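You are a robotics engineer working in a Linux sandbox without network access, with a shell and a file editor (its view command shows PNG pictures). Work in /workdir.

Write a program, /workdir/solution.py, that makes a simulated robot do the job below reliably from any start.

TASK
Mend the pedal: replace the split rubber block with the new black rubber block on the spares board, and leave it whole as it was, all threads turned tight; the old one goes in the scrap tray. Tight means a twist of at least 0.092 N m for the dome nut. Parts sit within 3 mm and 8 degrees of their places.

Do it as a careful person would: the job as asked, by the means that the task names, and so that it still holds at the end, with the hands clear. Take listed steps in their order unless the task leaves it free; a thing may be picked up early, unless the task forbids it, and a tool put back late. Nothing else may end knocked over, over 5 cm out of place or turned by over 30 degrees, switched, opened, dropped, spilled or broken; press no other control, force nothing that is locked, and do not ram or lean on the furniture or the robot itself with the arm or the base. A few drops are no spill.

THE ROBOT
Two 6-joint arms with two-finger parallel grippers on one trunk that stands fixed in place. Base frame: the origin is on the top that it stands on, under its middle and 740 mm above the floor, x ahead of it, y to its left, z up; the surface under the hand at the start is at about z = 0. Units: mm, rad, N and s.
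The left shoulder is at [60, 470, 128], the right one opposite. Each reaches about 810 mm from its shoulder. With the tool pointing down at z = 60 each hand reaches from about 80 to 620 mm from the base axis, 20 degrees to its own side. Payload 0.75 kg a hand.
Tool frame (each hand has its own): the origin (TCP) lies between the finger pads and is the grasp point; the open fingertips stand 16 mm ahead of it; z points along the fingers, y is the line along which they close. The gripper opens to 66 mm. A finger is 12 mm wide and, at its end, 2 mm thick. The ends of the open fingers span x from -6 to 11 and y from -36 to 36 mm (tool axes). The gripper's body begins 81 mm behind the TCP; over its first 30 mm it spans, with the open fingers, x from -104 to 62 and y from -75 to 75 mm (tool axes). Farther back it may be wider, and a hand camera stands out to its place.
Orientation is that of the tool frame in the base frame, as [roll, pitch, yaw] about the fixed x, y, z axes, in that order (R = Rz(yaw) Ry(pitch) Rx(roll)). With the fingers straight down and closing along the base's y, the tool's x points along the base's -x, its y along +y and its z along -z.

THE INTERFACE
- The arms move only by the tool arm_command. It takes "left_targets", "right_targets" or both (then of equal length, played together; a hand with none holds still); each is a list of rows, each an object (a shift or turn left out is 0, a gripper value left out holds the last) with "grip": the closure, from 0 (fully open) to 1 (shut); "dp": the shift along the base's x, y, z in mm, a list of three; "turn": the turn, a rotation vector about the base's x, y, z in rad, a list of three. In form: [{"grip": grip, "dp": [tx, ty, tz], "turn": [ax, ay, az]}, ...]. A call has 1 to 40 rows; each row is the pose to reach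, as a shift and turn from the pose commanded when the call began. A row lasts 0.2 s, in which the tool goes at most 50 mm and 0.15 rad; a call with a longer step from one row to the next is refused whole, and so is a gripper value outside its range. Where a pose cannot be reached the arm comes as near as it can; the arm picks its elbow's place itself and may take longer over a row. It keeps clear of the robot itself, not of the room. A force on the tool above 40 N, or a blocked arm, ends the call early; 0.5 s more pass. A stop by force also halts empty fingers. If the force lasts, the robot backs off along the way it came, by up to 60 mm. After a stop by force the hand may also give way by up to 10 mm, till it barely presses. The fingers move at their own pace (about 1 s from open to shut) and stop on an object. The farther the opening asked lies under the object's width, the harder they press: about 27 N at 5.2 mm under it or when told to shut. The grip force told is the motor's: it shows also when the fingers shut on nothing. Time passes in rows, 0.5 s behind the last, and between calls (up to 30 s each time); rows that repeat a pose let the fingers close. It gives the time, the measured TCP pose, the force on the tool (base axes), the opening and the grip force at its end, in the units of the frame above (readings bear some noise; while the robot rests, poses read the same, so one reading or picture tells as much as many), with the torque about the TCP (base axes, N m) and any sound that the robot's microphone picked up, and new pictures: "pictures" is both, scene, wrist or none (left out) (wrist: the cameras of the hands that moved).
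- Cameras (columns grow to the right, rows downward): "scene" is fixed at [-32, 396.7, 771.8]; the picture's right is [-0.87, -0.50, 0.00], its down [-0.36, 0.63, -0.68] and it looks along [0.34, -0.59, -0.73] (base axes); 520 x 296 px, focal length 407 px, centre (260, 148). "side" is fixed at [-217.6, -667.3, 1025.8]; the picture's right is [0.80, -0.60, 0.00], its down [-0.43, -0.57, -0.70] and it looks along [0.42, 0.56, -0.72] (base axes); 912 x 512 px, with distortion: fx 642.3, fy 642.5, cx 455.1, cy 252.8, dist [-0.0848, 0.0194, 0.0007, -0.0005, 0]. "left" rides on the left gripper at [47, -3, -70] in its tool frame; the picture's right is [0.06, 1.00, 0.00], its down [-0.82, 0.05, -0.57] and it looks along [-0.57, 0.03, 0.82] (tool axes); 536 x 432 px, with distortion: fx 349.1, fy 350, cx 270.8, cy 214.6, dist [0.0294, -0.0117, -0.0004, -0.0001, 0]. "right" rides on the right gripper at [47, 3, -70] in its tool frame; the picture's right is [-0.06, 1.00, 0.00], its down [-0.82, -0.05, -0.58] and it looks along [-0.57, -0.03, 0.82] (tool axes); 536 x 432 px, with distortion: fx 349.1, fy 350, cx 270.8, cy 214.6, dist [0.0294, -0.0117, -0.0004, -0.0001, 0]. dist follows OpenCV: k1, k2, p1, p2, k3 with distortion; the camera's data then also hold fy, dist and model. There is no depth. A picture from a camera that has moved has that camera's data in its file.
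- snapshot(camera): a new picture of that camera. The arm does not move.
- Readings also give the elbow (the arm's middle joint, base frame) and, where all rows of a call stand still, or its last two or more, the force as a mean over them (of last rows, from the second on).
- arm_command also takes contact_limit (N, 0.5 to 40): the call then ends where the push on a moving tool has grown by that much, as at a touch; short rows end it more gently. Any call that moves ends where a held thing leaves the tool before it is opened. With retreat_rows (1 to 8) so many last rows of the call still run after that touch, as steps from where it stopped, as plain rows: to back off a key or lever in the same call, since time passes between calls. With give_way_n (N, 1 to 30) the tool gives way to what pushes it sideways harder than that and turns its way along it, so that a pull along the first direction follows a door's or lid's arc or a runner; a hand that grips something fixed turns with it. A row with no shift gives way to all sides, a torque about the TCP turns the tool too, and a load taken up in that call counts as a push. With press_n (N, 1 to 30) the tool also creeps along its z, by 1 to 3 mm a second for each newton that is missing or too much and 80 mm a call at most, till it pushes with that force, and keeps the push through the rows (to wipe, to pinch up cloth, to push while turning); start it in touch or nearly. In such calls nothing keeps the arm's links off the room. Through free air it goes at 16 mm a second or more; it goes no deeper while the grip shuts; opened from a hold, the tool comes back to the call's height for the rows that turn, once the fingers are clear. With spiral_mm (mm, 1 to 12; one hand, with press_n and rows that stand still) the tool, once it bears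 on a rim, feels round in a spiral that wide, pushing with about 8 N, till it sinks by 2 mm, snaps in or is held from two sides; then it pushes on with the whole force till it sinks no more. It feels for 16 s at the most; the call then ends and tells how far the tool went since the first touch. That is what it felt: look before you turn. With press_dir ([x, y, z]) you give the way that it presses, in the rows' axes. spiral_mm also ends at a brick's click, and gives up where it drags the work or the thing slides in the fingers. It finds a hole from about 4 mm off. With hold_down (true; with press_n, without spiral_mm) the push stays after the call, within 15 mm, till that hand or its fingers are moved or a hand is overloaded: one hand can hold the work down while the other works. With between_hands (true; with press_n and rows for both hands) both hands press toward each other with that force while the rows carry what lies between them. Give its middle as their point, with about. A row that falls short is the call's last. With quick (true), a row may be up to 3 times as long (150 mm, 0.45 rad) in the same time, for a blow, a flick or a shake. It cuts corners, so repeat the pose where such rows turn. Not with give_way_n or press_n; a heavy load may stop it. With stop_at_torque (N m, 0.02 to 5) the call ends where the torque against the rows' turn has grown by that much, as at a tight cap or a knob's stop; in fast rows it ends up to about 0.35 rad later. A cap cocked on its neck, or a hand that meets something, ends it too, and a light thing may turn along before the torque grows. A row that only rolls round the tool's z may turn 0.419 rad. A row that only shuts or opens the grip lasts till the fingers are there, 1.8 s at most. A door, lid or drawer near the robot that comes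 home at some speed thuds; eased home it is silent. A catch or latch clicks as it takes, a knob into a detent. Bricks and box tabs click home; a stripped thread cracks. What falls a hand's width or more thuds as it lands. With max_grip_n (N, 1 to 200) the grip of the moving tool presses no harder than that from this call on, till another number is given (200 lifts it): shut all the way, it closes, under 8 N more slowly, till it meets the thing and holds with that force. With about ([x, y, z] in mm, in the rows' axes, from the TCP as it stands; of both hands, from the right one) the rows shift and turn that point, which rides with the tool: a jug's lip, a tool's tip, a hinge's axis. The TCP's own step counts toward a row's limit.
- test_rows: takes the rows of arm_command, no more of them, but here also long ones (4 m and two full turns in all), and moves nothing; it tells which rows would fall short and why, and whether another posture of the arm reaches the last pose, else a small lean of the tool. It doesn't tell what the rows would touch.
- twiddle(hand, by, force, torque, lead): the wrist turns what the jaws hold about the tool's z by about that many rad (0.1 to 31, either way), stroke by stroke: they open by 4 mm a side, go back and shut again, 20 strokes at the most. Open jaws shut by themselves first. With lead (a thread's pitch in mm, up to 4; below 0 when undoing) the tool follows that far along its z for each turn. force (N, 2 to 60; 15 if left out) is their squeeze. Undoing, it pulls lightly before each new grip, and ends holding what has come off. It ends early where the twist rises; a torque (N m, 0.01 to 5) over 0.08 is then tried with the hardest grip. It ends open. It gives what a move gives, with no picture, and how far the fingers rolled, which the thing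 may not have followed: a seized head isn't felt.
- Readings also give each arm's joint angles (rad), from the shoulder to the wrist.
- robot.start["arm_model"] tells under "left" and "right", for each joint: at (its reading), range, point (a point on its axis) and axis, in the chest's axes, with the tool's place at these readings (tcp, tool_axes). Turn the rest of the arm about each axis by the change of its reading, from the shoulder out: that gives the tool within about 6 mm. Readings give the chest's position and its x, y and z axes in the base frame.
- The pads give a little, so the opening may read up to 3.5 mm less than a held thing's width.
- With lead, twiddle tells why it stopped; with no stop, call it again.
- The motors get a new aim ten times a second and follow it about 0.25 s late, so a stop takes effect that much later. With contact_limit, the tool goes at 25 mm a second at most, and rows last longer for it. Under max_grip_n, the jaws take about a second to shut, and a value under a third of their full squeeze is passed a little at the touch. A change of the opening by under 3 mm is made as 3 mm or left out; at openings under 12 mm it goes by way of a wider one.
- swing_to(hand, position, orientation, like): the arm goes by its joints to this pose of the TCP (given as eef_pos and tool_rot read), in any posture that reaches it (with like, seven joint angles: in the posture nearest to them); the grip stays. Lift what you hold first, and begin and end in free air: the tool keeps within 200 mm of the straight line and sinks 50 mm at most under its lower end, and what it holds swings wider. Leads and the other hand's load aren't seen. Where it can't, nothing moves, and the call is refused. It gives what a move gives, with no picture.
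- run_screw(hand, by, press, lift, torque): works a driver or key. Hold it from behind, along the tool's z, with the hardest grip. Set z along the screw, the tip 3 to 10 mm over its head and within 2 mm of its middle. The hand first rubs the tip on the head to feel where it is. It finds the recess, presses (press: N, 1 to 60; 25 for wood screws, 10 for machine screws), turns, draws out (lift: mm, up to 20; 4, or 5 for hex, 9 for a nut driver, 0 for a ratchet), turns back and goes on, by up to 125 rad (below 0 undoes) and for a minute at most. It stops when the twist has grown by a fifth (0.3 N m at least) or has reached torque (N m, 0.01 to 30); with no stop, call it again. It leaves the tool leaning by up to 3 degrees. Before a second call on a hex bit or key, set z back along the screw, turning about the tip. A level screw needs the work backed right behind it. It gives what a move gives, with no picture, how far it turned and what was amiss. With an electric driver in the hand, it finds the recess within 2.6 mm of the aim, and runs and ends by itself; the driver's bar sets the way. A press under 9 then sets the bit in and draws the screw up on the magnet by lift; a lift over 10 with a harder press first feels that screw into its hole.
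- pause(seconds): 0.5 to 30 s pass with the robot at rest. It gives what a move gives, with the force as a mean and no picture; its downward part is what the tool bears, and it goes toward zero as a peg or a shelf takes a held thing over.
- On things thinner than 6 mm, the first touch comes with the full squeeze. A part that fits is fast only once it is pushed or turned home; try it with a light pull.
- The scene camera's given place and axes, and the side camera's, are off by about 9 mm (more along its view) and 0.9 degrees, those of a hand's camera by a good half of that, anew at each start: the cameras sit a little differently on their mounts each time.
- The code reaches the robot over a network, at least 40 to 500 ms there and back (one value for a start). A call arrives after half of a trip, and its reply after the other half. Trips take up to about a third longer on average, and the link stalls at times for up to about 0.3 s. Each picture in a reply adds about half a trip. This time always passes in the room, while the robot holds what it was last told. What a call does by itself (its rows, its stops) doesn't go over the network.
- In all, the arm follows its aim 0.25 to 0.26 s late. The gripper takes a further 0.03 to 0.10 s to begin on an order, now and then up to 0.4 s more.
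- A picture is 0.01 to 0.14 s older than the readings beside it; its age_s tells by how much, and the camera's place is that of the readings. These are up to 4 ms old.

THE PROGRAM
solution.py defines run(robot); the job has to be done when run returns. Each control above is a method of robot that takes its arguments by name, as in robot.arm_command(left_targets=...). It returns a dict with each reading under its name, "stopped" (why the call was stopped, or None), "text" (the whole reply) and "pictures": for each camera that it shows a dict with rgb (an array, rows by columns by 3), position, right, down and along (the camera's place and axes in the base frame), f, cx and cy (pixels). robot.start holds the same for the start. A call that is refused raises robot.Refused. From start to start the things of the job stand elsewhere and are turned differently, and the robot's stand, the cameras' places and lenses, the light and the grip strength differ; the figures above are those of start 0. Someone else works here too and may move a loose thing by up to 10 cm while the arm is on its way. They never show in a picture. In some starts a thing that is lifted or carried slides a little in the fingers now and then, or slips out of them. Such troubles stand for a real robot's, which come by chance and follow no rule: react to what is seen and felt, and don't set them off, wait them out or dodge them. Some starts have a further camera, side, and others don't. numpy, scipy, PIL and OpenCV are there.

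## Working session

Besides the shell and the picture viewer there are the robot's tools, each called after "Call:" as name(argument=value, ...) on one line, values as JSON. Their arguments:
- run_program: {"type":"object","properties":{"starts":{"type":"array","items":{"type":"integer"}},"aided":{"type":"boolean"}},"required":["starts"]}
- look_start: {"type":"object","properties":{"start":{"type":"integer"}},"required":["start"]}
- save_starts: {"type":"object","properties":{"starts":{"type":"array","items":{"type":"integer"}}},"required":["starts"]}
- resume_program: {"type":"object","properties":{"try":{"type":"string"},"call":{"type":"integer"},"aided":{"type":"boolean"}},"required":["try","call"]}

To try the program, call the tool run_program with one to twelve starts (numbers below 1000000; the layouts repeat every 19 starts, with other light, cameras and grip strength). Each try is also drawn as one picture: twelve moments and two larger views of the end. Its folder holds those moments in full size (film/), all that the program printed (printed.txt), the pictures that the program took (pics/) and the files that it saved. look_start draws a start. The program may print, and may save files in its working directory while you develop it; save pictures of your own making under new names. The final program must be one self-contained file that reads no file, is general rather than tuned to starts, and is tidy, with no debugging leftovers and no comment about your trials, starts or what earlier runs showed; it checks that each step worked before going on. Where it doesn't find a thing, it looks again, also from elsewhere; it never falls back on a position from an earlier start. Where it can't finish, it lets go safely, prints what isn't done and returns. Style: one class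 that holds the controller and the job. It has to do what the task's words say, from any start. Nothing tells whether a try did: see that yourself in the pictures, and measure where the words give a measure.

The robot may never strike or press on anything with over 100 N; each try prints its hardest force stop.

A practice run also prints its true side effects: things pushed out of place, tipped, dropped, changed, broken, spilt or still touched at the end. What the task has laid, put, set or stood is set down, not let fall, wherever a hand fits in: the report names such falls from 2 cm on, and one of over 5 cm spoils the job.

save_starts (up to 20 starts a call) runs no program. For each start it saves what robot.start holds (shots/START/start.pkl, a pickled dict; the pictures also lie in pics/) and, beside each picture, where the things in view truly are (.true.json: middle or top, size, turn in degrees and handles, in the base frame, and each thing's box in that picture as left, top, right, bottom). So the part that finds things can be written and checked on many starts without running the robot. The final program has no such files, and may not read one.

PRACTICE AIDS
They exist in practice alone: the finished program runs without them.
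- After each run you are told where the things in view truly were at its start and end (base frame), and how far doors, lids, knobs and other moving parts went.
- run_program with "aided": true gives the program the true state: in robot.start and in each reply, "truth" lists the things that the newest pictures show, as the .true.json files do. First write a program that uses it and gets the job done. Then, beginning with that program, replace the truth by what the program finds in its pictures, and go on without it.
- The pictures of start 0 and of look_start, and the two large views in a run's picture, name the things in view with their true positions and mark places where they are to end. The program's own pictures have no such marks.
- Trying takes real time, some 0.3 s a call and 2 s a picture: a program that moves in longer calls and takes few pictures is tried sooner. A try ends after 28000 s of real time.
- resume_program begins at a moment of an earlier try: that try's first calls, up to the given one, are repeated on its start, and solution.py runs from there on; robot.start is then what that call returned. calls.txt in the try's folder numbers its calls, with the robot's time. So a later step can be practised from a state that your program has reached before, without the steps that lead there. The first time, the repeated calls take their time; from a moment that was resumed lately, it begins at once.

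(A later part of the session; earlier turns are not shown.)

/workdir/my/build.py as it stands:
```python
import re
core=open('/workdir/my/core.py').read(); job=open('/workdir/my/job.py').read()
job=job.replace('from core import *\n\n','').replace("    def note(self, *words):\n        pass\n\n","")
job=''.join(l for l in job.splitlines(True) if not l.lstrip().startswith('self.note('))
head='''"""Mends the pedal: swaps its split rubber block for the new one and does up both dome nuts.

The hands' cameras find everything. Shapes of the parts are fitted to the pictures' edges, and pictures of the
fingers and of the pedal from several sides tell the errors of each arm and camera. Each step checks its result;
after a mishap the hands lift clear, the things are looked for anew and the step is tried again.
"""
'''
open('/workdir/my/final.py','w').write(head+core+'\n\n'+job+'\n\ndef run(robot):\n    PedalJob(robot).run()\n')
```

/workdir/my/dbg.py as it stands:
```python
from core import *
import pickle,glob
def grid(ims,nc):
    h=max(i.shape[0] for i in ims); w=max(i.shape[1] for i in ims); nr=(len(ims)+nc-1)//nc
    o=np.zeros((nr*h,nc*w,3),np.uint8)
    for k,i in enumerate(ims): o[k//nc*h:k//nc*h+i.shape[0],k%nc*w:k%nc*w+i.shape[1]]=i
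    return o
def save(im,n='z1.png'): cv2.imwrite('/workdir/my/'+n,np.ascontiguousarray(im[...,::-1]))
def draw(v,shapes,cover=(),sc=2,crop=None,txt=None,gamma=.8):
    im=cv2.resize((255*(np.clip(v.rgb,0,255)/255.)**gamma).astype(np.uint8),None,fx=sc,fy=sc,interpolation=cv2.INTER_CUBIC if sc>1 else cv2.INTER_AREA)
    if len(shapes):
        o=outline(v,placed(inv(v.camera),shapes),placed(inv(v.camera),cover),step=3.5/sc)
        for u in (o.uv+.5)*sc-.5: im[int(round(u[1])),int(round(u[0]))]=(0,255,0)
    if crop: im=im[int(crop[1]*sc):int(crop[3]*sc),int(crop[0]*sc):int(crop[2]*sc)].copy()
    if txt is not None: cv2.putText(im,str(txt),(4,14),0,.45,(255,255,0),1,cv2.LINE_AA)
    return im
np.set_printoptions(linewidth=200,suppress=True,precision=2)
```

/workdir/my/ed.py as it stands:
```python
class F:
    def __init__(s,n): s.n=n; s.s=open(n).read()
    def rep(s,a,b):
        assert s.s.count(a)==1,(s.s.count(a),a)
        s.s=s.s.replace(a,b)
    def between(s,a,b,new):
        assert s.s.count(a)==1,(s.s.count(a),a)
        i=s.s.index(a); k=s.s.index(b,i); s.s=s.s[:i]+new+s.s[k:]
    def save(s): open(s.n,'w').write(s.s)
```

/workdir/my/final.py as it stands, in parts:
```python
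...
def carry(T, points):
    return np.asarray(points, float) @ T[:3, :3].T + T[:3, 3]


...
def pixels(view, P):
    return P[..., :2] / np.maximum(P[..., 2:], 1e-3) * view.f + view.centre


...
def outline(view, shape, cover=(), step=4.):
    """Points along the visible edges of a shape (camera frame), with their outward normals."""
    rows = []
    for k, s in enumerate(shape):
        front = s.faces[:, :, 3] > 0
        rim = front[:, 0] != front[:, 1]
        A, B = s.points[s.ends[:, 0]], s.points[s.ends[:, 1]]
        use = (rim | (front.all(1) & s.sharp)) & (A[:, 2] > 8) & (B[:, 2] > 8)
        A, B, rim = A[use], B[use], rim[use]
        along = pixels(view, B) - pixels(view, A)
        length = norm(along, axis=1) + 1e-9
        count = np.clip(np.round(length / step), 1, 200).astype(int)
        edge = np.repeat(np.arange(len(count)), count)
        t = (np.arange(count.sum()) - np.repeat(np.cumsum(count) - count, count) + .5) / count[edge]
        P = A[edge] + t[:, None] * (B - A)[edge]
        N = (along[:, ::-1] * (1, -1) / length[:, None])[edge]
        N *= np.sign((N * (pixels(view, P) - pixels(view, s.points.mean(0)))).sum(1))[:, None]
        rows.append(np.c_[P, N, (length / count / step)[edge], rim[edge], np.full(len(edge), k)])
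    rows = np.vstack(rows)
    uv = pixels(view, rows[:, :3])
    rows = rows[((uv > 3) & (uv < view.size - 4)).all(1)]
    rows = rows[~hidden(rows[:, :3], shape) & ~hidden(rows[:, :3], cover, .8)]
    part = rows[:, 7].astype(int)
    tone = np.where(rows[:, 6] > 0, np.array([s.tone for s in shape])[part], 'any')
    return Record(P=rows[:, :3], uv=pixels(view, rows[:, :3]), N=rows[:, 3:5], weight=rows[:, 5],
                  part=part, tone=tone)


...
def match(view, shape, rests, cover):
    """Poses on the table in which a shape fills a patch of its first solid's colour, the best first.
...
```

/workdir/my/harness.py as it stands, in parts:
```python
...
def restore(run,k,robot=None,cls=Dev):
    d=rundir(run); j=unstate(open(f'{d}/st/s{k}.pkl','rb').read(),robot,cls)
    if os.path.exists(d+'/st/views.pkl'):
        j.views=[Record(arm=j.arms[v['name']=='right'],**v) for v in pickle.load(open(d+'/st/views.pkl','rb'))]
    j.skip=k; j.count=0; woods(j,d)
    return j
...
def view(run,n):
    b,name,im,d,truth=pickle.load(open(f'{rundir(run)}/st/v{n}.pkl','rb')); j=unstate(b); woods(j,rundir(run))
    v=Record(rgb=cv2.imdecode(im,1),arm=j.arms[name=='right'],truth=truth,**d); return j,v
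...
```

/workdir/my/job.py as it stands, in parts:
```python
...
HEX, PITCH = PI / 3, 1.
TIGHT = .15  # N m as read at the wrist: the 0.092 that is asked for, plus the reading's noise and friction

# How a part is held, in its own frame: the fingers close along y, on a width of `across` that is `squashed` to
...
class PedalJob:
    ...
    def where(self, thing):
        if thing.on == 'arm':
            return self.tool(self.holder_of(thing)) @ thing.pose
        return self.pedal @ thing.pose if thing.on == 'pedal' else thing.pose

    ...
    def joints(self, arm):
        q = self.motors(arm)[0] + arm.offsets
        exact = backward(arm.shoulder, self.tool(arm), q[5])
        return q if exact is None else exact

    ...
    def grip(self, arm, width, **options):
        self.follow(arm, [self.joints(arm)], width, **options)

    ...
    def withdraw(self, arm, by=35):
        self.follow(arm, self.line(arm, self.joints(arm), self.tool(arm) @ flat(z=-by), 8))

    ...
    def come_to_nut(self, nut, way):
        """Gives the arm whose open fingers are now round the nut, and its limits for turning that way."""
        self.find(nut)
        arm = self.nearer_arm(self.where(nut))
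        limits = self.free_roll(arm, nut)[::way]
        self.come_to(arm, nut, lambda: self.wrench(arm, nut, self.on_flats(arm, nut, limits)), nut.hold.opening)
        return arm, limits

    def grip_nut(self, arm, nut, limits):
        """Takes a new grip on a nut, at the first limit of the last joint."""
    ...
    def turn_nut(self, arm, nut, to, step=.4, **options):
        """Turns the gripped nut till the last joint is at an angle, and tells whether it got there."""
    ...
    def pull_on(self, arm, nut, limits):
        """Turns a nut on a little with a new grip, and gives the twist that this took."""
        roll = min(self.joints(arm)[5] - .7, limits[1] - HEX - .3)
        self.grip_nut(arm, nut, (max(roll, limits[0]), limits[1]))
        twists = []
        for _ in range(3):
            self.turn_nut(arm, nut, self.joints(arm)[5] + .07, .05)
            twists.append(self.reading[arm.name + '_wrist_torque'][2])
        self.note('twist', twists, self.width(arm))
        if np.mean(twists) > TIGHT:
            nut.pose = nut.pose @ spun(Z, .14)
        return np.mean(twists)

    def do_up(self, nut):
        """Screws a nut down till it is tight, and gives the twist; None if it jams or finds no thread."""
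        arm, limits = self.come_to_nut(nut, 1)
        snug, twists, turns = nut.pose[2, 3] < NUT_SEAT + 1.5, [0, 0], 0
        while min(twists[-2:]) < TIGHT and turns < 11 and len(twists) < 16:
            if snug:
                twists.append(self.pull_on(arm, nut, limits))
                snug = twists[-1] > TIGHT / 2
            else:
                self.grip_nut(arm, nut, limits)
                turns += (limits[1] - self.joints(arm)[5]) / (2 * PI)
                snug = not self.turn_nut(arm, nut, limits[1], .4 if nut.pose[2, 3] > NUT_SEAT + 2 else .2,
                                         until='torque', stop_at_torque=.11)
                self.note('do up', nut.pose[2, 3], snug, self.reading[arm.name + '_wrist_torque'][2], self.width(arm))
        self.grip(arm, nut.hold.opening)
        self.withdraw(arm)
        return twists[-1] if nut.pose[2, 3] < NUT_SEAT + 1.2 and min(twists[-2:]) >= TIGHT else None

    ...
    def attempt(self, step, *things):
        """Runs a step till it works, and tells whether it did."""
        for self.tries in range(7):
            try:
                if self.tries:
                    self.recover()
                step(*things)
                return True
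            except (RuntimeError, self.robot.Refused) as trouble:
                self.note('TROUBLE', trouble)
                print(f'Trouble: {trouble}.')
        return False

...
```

```bash
cd /workdir/my && cat > t47.py <<'E'
from harness import *
ims=[]
for run,n,name in [('047_start300',233,'new'),('047_start300',236,'new'),('047_start300',260,'new'),('047_start300',260,'kept'),('047_start300',284,'new'),('047_start305',258,'new'),('047_start305',258,'kept'),('047_start300',249,'kept')]:
    j,v=view(run,n); t=getattr(j,name)
    uv=pixels(v,carry(inv(v.camera),j.where(t)[:3,3]))
    im=cv2.getRectSubPix(v.rgb,(200,200),tuple(map(float,uv)))
    im=(255*np.clip(im/140.,0,1)**.6).astype(np.uint8)
    ims.append(cv2.resize(im,None,fx=1.6,fy=1.6,interpolation=cv2.INTER_CUBIC))
save(grid(ims,4))
E
python t47.py
```

```text
(no output)
```

View /workdir/my/z1.png

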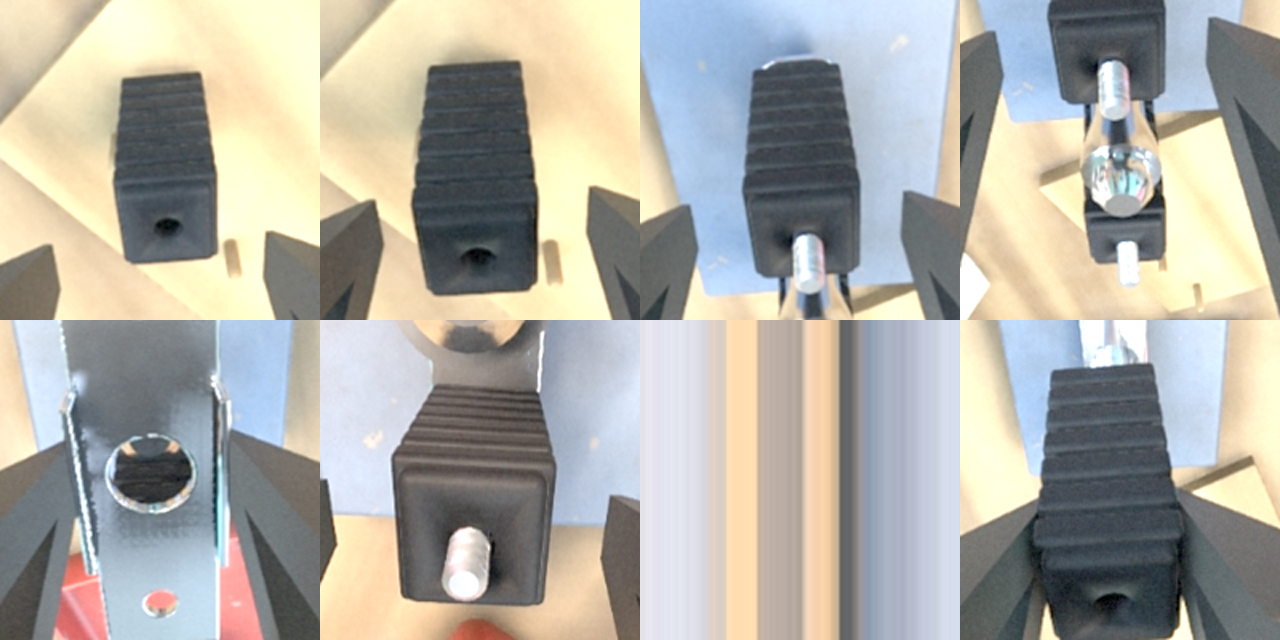

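```bash
cd /workdir; grep "^STEP 11" runs/047_start308/log.txt; grep -h "twist" runs/047_start30*/log.txt | cut -c1-60 | tr '\n' ';'; cat > solution.py <<'E'
import sys; sys.path.insert(0,'/workdir/my')
from harness import *
def run(robot):
    j=restore('047_start308',11,robot); j.step=11; j.tries=0
    for nut in j.nuts[::-1]:
        arm,limits=j.come_to_nut(nut,-1)
        j.grip_nut(arm,nut,(1.5,-1.5)); out=[]
        for _ in range(14):
            j.turn_nut(arm,nut,j.joints(arm)[5]-.035,.05); out.append(j.reading[arm.name+'_wrist_torque'][2])
        print(nut.name,'undoing twist',out)
        j.grip(arm,22); j.withdraw(arm)
E
```

```text
STEP 11 clear_off [] after call 473 t 814.1
    twist [0.2, 0.12, 0.13] 11.0;    twist [0.21, 0.28, 0.3] 11.6;    twist [0.17, 0.23, 0.27] 11.3;    twist [0.05, 0.25, 0.26] 11.3;    twist [0.12, 0.24, 0.24] 11.2;    twist [0.0, 0.17, 0.24] 11.2;    twist [0.21, 0.25, 0.21] 11.5;    twist [0.26, 0.26, 0.25] 11.5;    twist [0.24, 0.28, 0.24] 11.5;    twist [0.23, 0.22, 0.2] 11.5;    twist [0.18, 0.26, 0.26] 11.2;    twist [0.19, 0.28, 0.26] 11.2;    twist [0.17, 0.22, 0.26] 11.2;    twist [0.14, 0.16, 0.28] 11.2;    twist [0.22, 0.2, 0.19] 11.7;    twist [0.03, 0.02, 0.27] 11.4;    twist [0.23, 0.16, 0.18] 12.2;    twist [0.22, 0.23, 0.23] 12.2;    twist [0.27, 0.17, 0.05] 11.2;    twist [0.05, 0.01, 0.03] 11.2;    twist [0.29, 0.23, 0.21] 12.2;    twist [0.11, 0.11, 0.12] 11.4;    twist [0.24, 0.2, 0.23] 12.2;    twist [0.22, 0.23, 0.12] 12.5;    twist [0.15, 0.18, 0.19] 11.2;    twist [0.13, 0.16, 0.25] 11.2;    twist [0.17, 0.23, 0.22] 11.2;    twist [0.12, 0.17, 0.22] 11.2;    twist [0.18, 0.04, 0.2] 11.2;    twist [0.23, 0.18, 0.27] 11.5;    twist [0.2, 0.28, 0.26] 11.5;    twist [0.08, 0.05, 0.04] 10.9;    twist [0.14, 0.34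, 0.25] 11.5;    twist [0.23, 0.3, 0.3] 11.7;    twist [0.08, 0.01, 0.05] 11.1;    twist [0.33, 0.3, 0.23] 12.3;    twist [0.01, 0.31, 0.17] 11.1;    twist [0.16, 0.19, 0.28] 11.4;    twist [0.13, 0.26, 0.3] 11.4;    twist [0.13, 0.13, 0.15] 11.5;    twist [0.21, 0.11, 0.16] 12.0;    twist [0.23, 0.19, 0.13] 12.2;    twist [0.15, 0.16, 0.19] 11.8;    twist [0.19, 0.15, 0.19] 11.8;    twist [0.11, 0.13, 0.11] 11.5;    twist [0.17, 0.18, 0.14] 12.0;    twist [0.19, 0.18, 0.19] 12.0;    twist [0.15, 0.18, 0.14] 11.5;    twist [0.14, 0.15, 0.18] 11.8;    twist [0.14, 0.15, 0.25] 11.4;    twist [0.1, 0.19, 0.2] 11.6;    twist [0.19, 0.16, 0.22] 11.4;    twist [0.16, 0.23, 0.21] 11.6;
```

Call:
resume_program(try="047_start308", call=473)

```text
start 308: the program ran to its end; ended at 882 s after 60 calls; force stops 0; side effects: none; picture: runs/048_start308/film.png
truly, at the start (base frame, mm): pedal holder middle [243.0, 34.0, 67.0], turned -91.0 degrees; black rubber block middle [243.0, 68.0, 88.0], turned -91.0 degrees; black rubber block middle [364.0, 129.0, 33.0], turned 45.0 degrees; pedal end plate middle [243.0, 34.0, 126.0], turned -91.0 degrees; dome nut middle [243.0, 68.0, 132.0], turned -91.0 degrees; dome nut middle [242.0, 0.0, 132.0], turned -91.0 degrees; split rubber block middle [242.0, 0.0, 88.0], turned -91.0 degrees; scrap tray top [290.0, -138.0, 4.0], turned -80.0 degrees; scrap tray middle [290.0, -138.0, 15.0], turned -80.0 degrees; spares board middle [243.0, 216.0, 16.0], turned -83.0 degrees; pedal leaflet middle [538.0, -8.0, 133.0], turned -82.0 degrees; folded orange t-shirt middle [359.0, 457.0, 31.0], turned -89.0 degrees; folded orange t-shirt middle [368.0, 462.0, 10.0], turned -91.0 degrees
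truly, at the end (base frame, mm): pedal holder middle [243.0, 34.0, 67.0], turned -91.0 degrees; black rubber block middle [243.0, 68.0, 88.0], turned -91.0 degrees; black rubber block middle [243.0, 0.0, 88.0], turned 89.0 degrees; pedal end plate middle [242.0, 34.0, 126.0], turned -90.0 degrees; dome nut middle [243.0, 68.0, 132.0], turned 171.0 degrees; dome nut middle [242.0, 0.0, 132.0], turned -71.0 degrees; split rubber block middle [289.0, -139.0, 37.0], turned -127.0 degrees; scrap tray top [290.0, -138.0, 4.0], turned -80.0 degrees; scrap tray middle [290.0, -138.0, 15.0], turned -80.0 degrees; spares board middle [243.0, 216.0, 16.0], turned -83.0 degrees; folded blue shorts middle [361.0, -460.0, 24.0], turned -89.0 degrees; pedal leaflet middle [538.0, -8.0, 133.0], turned -82.0 degrees; folded blue shorts middle [367.0, -454.0, 8.0], turned -91.0 degrees; orange t-shirt middle [634.0, -355.0, 35.0], its own corners (two of the hem, then the upper outer ends) [[553.0, -350.0, 2.0], [629.0, -332.0, 1.0], [650.0, -453.0, 1.0], [573.0, -282.0, 3.0]], the middle of its top edge [726.0, -407.0, 2.0], 17% lying open
second dome nut undoing twist [0.02, -0.02, -0.03, -0.02, -0.11, -0.15, -0.2, -0.2, -0.2, -0.08, -0.16, -0.13, -0.14, -0.06]
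first dome nut undoing twist [-0.06, -0.15, -0.12, -0.1, -0.13, -0.02, -0.02, -0.06, -0.09, -0.07, -0.08, -0.1, -0.06, -0.06]
```

```bash
cd /workdir/my && rm -rf ../runs/048_start308/st; cat > t48.py <<'E'
import glob,re,numpy as np
for d in sorted(glob.glob('/workdir/runs/04[07]*')+glob.glob('/workdir/runs/039*')):
    L=open(d+'/log.txt').read().split('\n'); fr={'l':[],'r':[]}; tw={'l':[],'r':[]}; g={}
    for a,b in zip(L,L[1:]):
        m=re.match(r'#\d+ arm (\w) .* Tz (\S+) w \S+ g (\S+)',a)
        if m and b.startswith('    do up') and 'False' in b: fr[m[1]].append(float(m[2])); g[m[1]]=float(m[3])
        if m and b.startswith('    twist'): tw[m[1]].append(round(np.mean(eval(b[10:b.index(']')+1])),2))
    print(d[-12:],*[f"{k}: fric {np.mean(fr[k]):.3f} sd {np.std(fr[k]):.3f} g {g[k]:.0f} {[float(x) for x in tw[k]]}" for k in fr if fr[k]])
E
python t48.py
```

```text
039_start200
039_start201 l: fric 0.015 sd 0.020 g 33 [0.22, 0.3, 0.23, 0.23]
039_start202 l: fric 0.021 sd 0.022 g 23 [0.14, 0.14, 0.17, 0.21] r: fric 0.013 sd 0.027 g 23 [0.1, 0.22, 0.05, 0.17, 0.08, 0.22, 0.19]
039_start203
039_start204 l: fric 0.011 sd 0.014 g 32 [0.16, 0.07, 0.21, 0.23] r: fric 0.014 sd 0.018 g 32 [0.18, 0.21]
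039_start205 r: fric 0.024 sd 0.019 g 33 [0.18, 0.16, 0.19, 0.21]
039_start206 l: fric 0.003 sd 0.022 g 33 [0.28, 0.29]
039_start207 l: fric 0.021 sd 0.028 g 33 [0.08, 0.27, 0.27] r: fric 0.024 sd 0.019 g 33 [0.23, 0.17]
039_start208 l: fric 0.009 sd 0.011 g 23 [0.15, 0.16] r: fric 0.009 sd 0.022 g 24 [0.13, 0.11, 0.06, 0.22, 0.18]
039_start209 l: fric 0.003 sd 0.020 g 23 [0.16, 0.16] r: fric 0.014 sd 0.018 g 23 [0.11, 0.19, 0.16]
040_start200 l: fric 0.026 sd 0.022 g 29 [0.25, 0.19, 0.2, 0.21]
040_start203 l: fric 0.023 sd 0.009 g 33 [0.04, 0.16, 0.13, 0.24, 0.23] r: fric 0.003 sd 0.027 g 33 [0.09, 0.24, 0.19]
040_start206
040_start210
040_start211 r: fric 0.021 sd 0.023 g 33 [0.12, 0.19, 0.14, 0.28, 0.25, 0.27, 0.25]
040_start212 l: fric 0.011 sd 0.008 g 33 [0.23, 0.2] r: fric 0.006 sd 0.023 g 33 [0.12, 0.18, 0.23]
047_start300 r: fric 0.026 sd 0.016 g 33 [0.15, 0.26, 0.22, 0.19]
047_start301 l: fric -0.004 sd 0.024 g 29 [0.2, 0.14, 0.22, 0.26, 0.25, 0.22]
047_start302 l: fric 0.000 sd 0.015 g 33 [0.23, 0.24] r: fric 0.007 sd 0.015 g 33 [0.22, 0.19]
047_start303 l: fric 0.031 sd 0.030 g 26 [0.2, 0.11, 0.19, 0.23] r: fric 0.021 sd 0.008 g 26 [0.16, 0.03, 0.24, 0.11, 0.22, 0.19]
047_start304 l: fric 0.024 sd 0.013 g 33 [0.17, 0.18] r: fric 0.023 sd 0.020 g 33 [0.21, 0.17]
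047_start305 l: fric 0.014 sd 0.015 g 33 [0.14, 0.23, 0.25] r: fric 0.016 sd 0.019 g 33 [0.06, 0.24, 0.28]
047_start306 r: fric 0.018 sd 0.021 g 33 [0.05, 0.29, 0.16, 0.21, 0.23]
047_start307 l: fric 0.011 sd 0.019 g 22 [0.14, 0.16, 0.18] r: fric 0.011 sd 0.015 g 22 [0.17, 0.18]
047_start308 l: fric 0.013 sd 0.019 g 22 [0.12, 0.16, 0.19, 0.16, 0.16]
047_start309 l: fric 0.012 sd 0.019 g 26 [0.18, 0.16, 0.19, 0.2]
```

```bash
cd /workdir/my && cat > /tmp/e.py <<'E'
from ed import F
f=F('job.py')
f.rep("""TIGHT = .15  # N m as read at the wrist: the 0.092 that is asked for, plus the reading's noise and friction
""","""TIGHT = .125  # N m as read at the wrist: the 0.092 that is asked for, plus the joint's friction
FIRM = .15  # what is aimed for, as long as the fingers can give it
""")
f.rep("""        if np.mean(twists) > TIGHT:
""","""        if np.mean(twists) > FIRM:
""")
f.rep("""        while min(twists[-2:]) < TIGHT and turns < 11 and len(twists) < 16:
""","""        while min(twists[-2:]) < (FIRM if len(twists) < 12 else TIGHT) and turns < 11 and len(twists) < 18:
""")
f.rep("snug = twists[-1] > TIGHT / 2","snug = twists[-1] > FIRM / 2")
f.rep("except (RuntimeError, self.robot.Refused) as trouble:","except (RuntimeError, ValueError, self.robot.Refused) as trouble:")
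f.save()
E
PYTHONPATH=. python /tmp/e.py && python build.py && awk 'length>120' final.py; cat > lint.py <<'E'
import ast,collections
src=open('/workdir/my/final.py').read(); t=ast.parse(src)
loads=collections.Counter(n.id for n in ast.walk(t) if isinstance(n,ast.Name) and isinstance(n.ctx,ast.Load))
attrs=collections.Counter(n.attr for n in ast.walk(t) if isinstance(n,ast.Attribute) and isinstance(n.ctx,ast.Load))
for n in t.body:
    if isinstance(n,ast.FunctionDef) and not loads[n.name]: print('unused fn',n.name)
    if isinstance(n,ast.Assign):
        for m in ast.walk(n):
            if isinstance(m,ast.Name) and isinstance(m.ctx,ast.Store) and not loads[m.id]: print('unused const',m.id)
    if isinstance(n,(ast.Import,ast.ImportFrom)):
        for a in n.names:
            if not loads[a.asname or a.name]: print('unused import',a.name)
    if isinstance(n,ast.ClassDef):
        for m in n.body:
            if isinstance(m,ast.FunctionDef) and not attrs[m.name]: print('unused method',m.name)
for f in ast.walk(t):
    if isinstance(f,ast.FunctionDef):
        st={n.id for n in ast.walk(f) if isinstance(n,ast.Name) and isinstance(n.ctx,ast.Store)}|{a.arg for a in f.args.args}
        ld={n.id for n in ast.walk(f) if isinstance(n,ast.Name) and isinstance(n.ctx,ast.Load)}
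        if st-ld-{'_'}: print(f.name,'unused',st-ld-{'_'})
for n in ast.walk(t):
    if isinstance(n,ast.Call) and getattr(n.func,'id','')=='Record':
        for k in n.keywords:
            if not attrs[k.arg]: print('unused field',k.arg)
E
python lint.py; grep -n "note\|open(\|truth\|pickle" final.py
```

```text
unused method __init__
table_plan unused {'count'}
fingers_in unused {'self'}
swing unused {'self'}
reach unused {'self'}
allowed unused {'self'}
roll unused {'self'}
home unused {'self'}
load_in unused {'self'}
lift_for unused {'self'}
unused field part
1633:        """After a mishap: notes what has been lost, lifts the hands clear and doubts what it knew."""
```

```bash
cd /workdir/my && cat > /tmp/e.py <<'E'
from ed import F
f=F('core.py')
f.rep("""    part = rows[:, 7].astype(int)
    tone = np.where(rows[:, 6] > 0, np.array([s.tone for s in shape])[part], 'any')
    return Record(P=rows[:, :3], uv=pixels(view, rows[:, :3]), N=rows[:, 3:5], weight=rows[:, 5],
                  part=part, tone=tone)
""","""    tone = np.where(rows[:, 6] > 0, np.array([s.tone for s in shape])[rows[:, 7].astype(int)], 'any')
    return Record(P=rows[:, :3], uv=pixels(view, rows[:, :3]), N=rows[:, 3:5], weight=rows[:, 5], tone=tone)
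""")
f.save()
E
PYTHONPATH=. python /tmp/e.py && python build.py && awk 'length>120' final.py; grep -n "\.part" dbg.py harness.py; cp final.py /workdir/solution.py; cp final.py old/final_049.py; python -c "import ast;ast.parse(open('/workdir/solution.py').read())"; head -20 /workdir/solution.py
```

```text
"""Mends the pedal: swaps its split rubber block for the new one and does up both dome nuts.

The hands' cameras find everything. Shapes of the parts are fitted to the pictures' edges, and pictures of the
fingers and of the pedal from several sides tell the errors of each arm and camera. Each step checks its result;
after a mishap the hands lift clear, the things are looked for anew and the step is tried again.
"""
import itertools
from types import SimpleNamespace as Record

import cv2
import numpy as np
from numpy.linalg import inv, norm
from scipy.ndimage import gaussian_filter1d
from scipy.optimize import least_squares
from scipy.spatial import ConvexHull
from scipy.spatial.transform import Rotation

# ---------------------------------------------------------------- poses (4 x 4; mm, rad)

X, Y, Z = np.eye(3)
```

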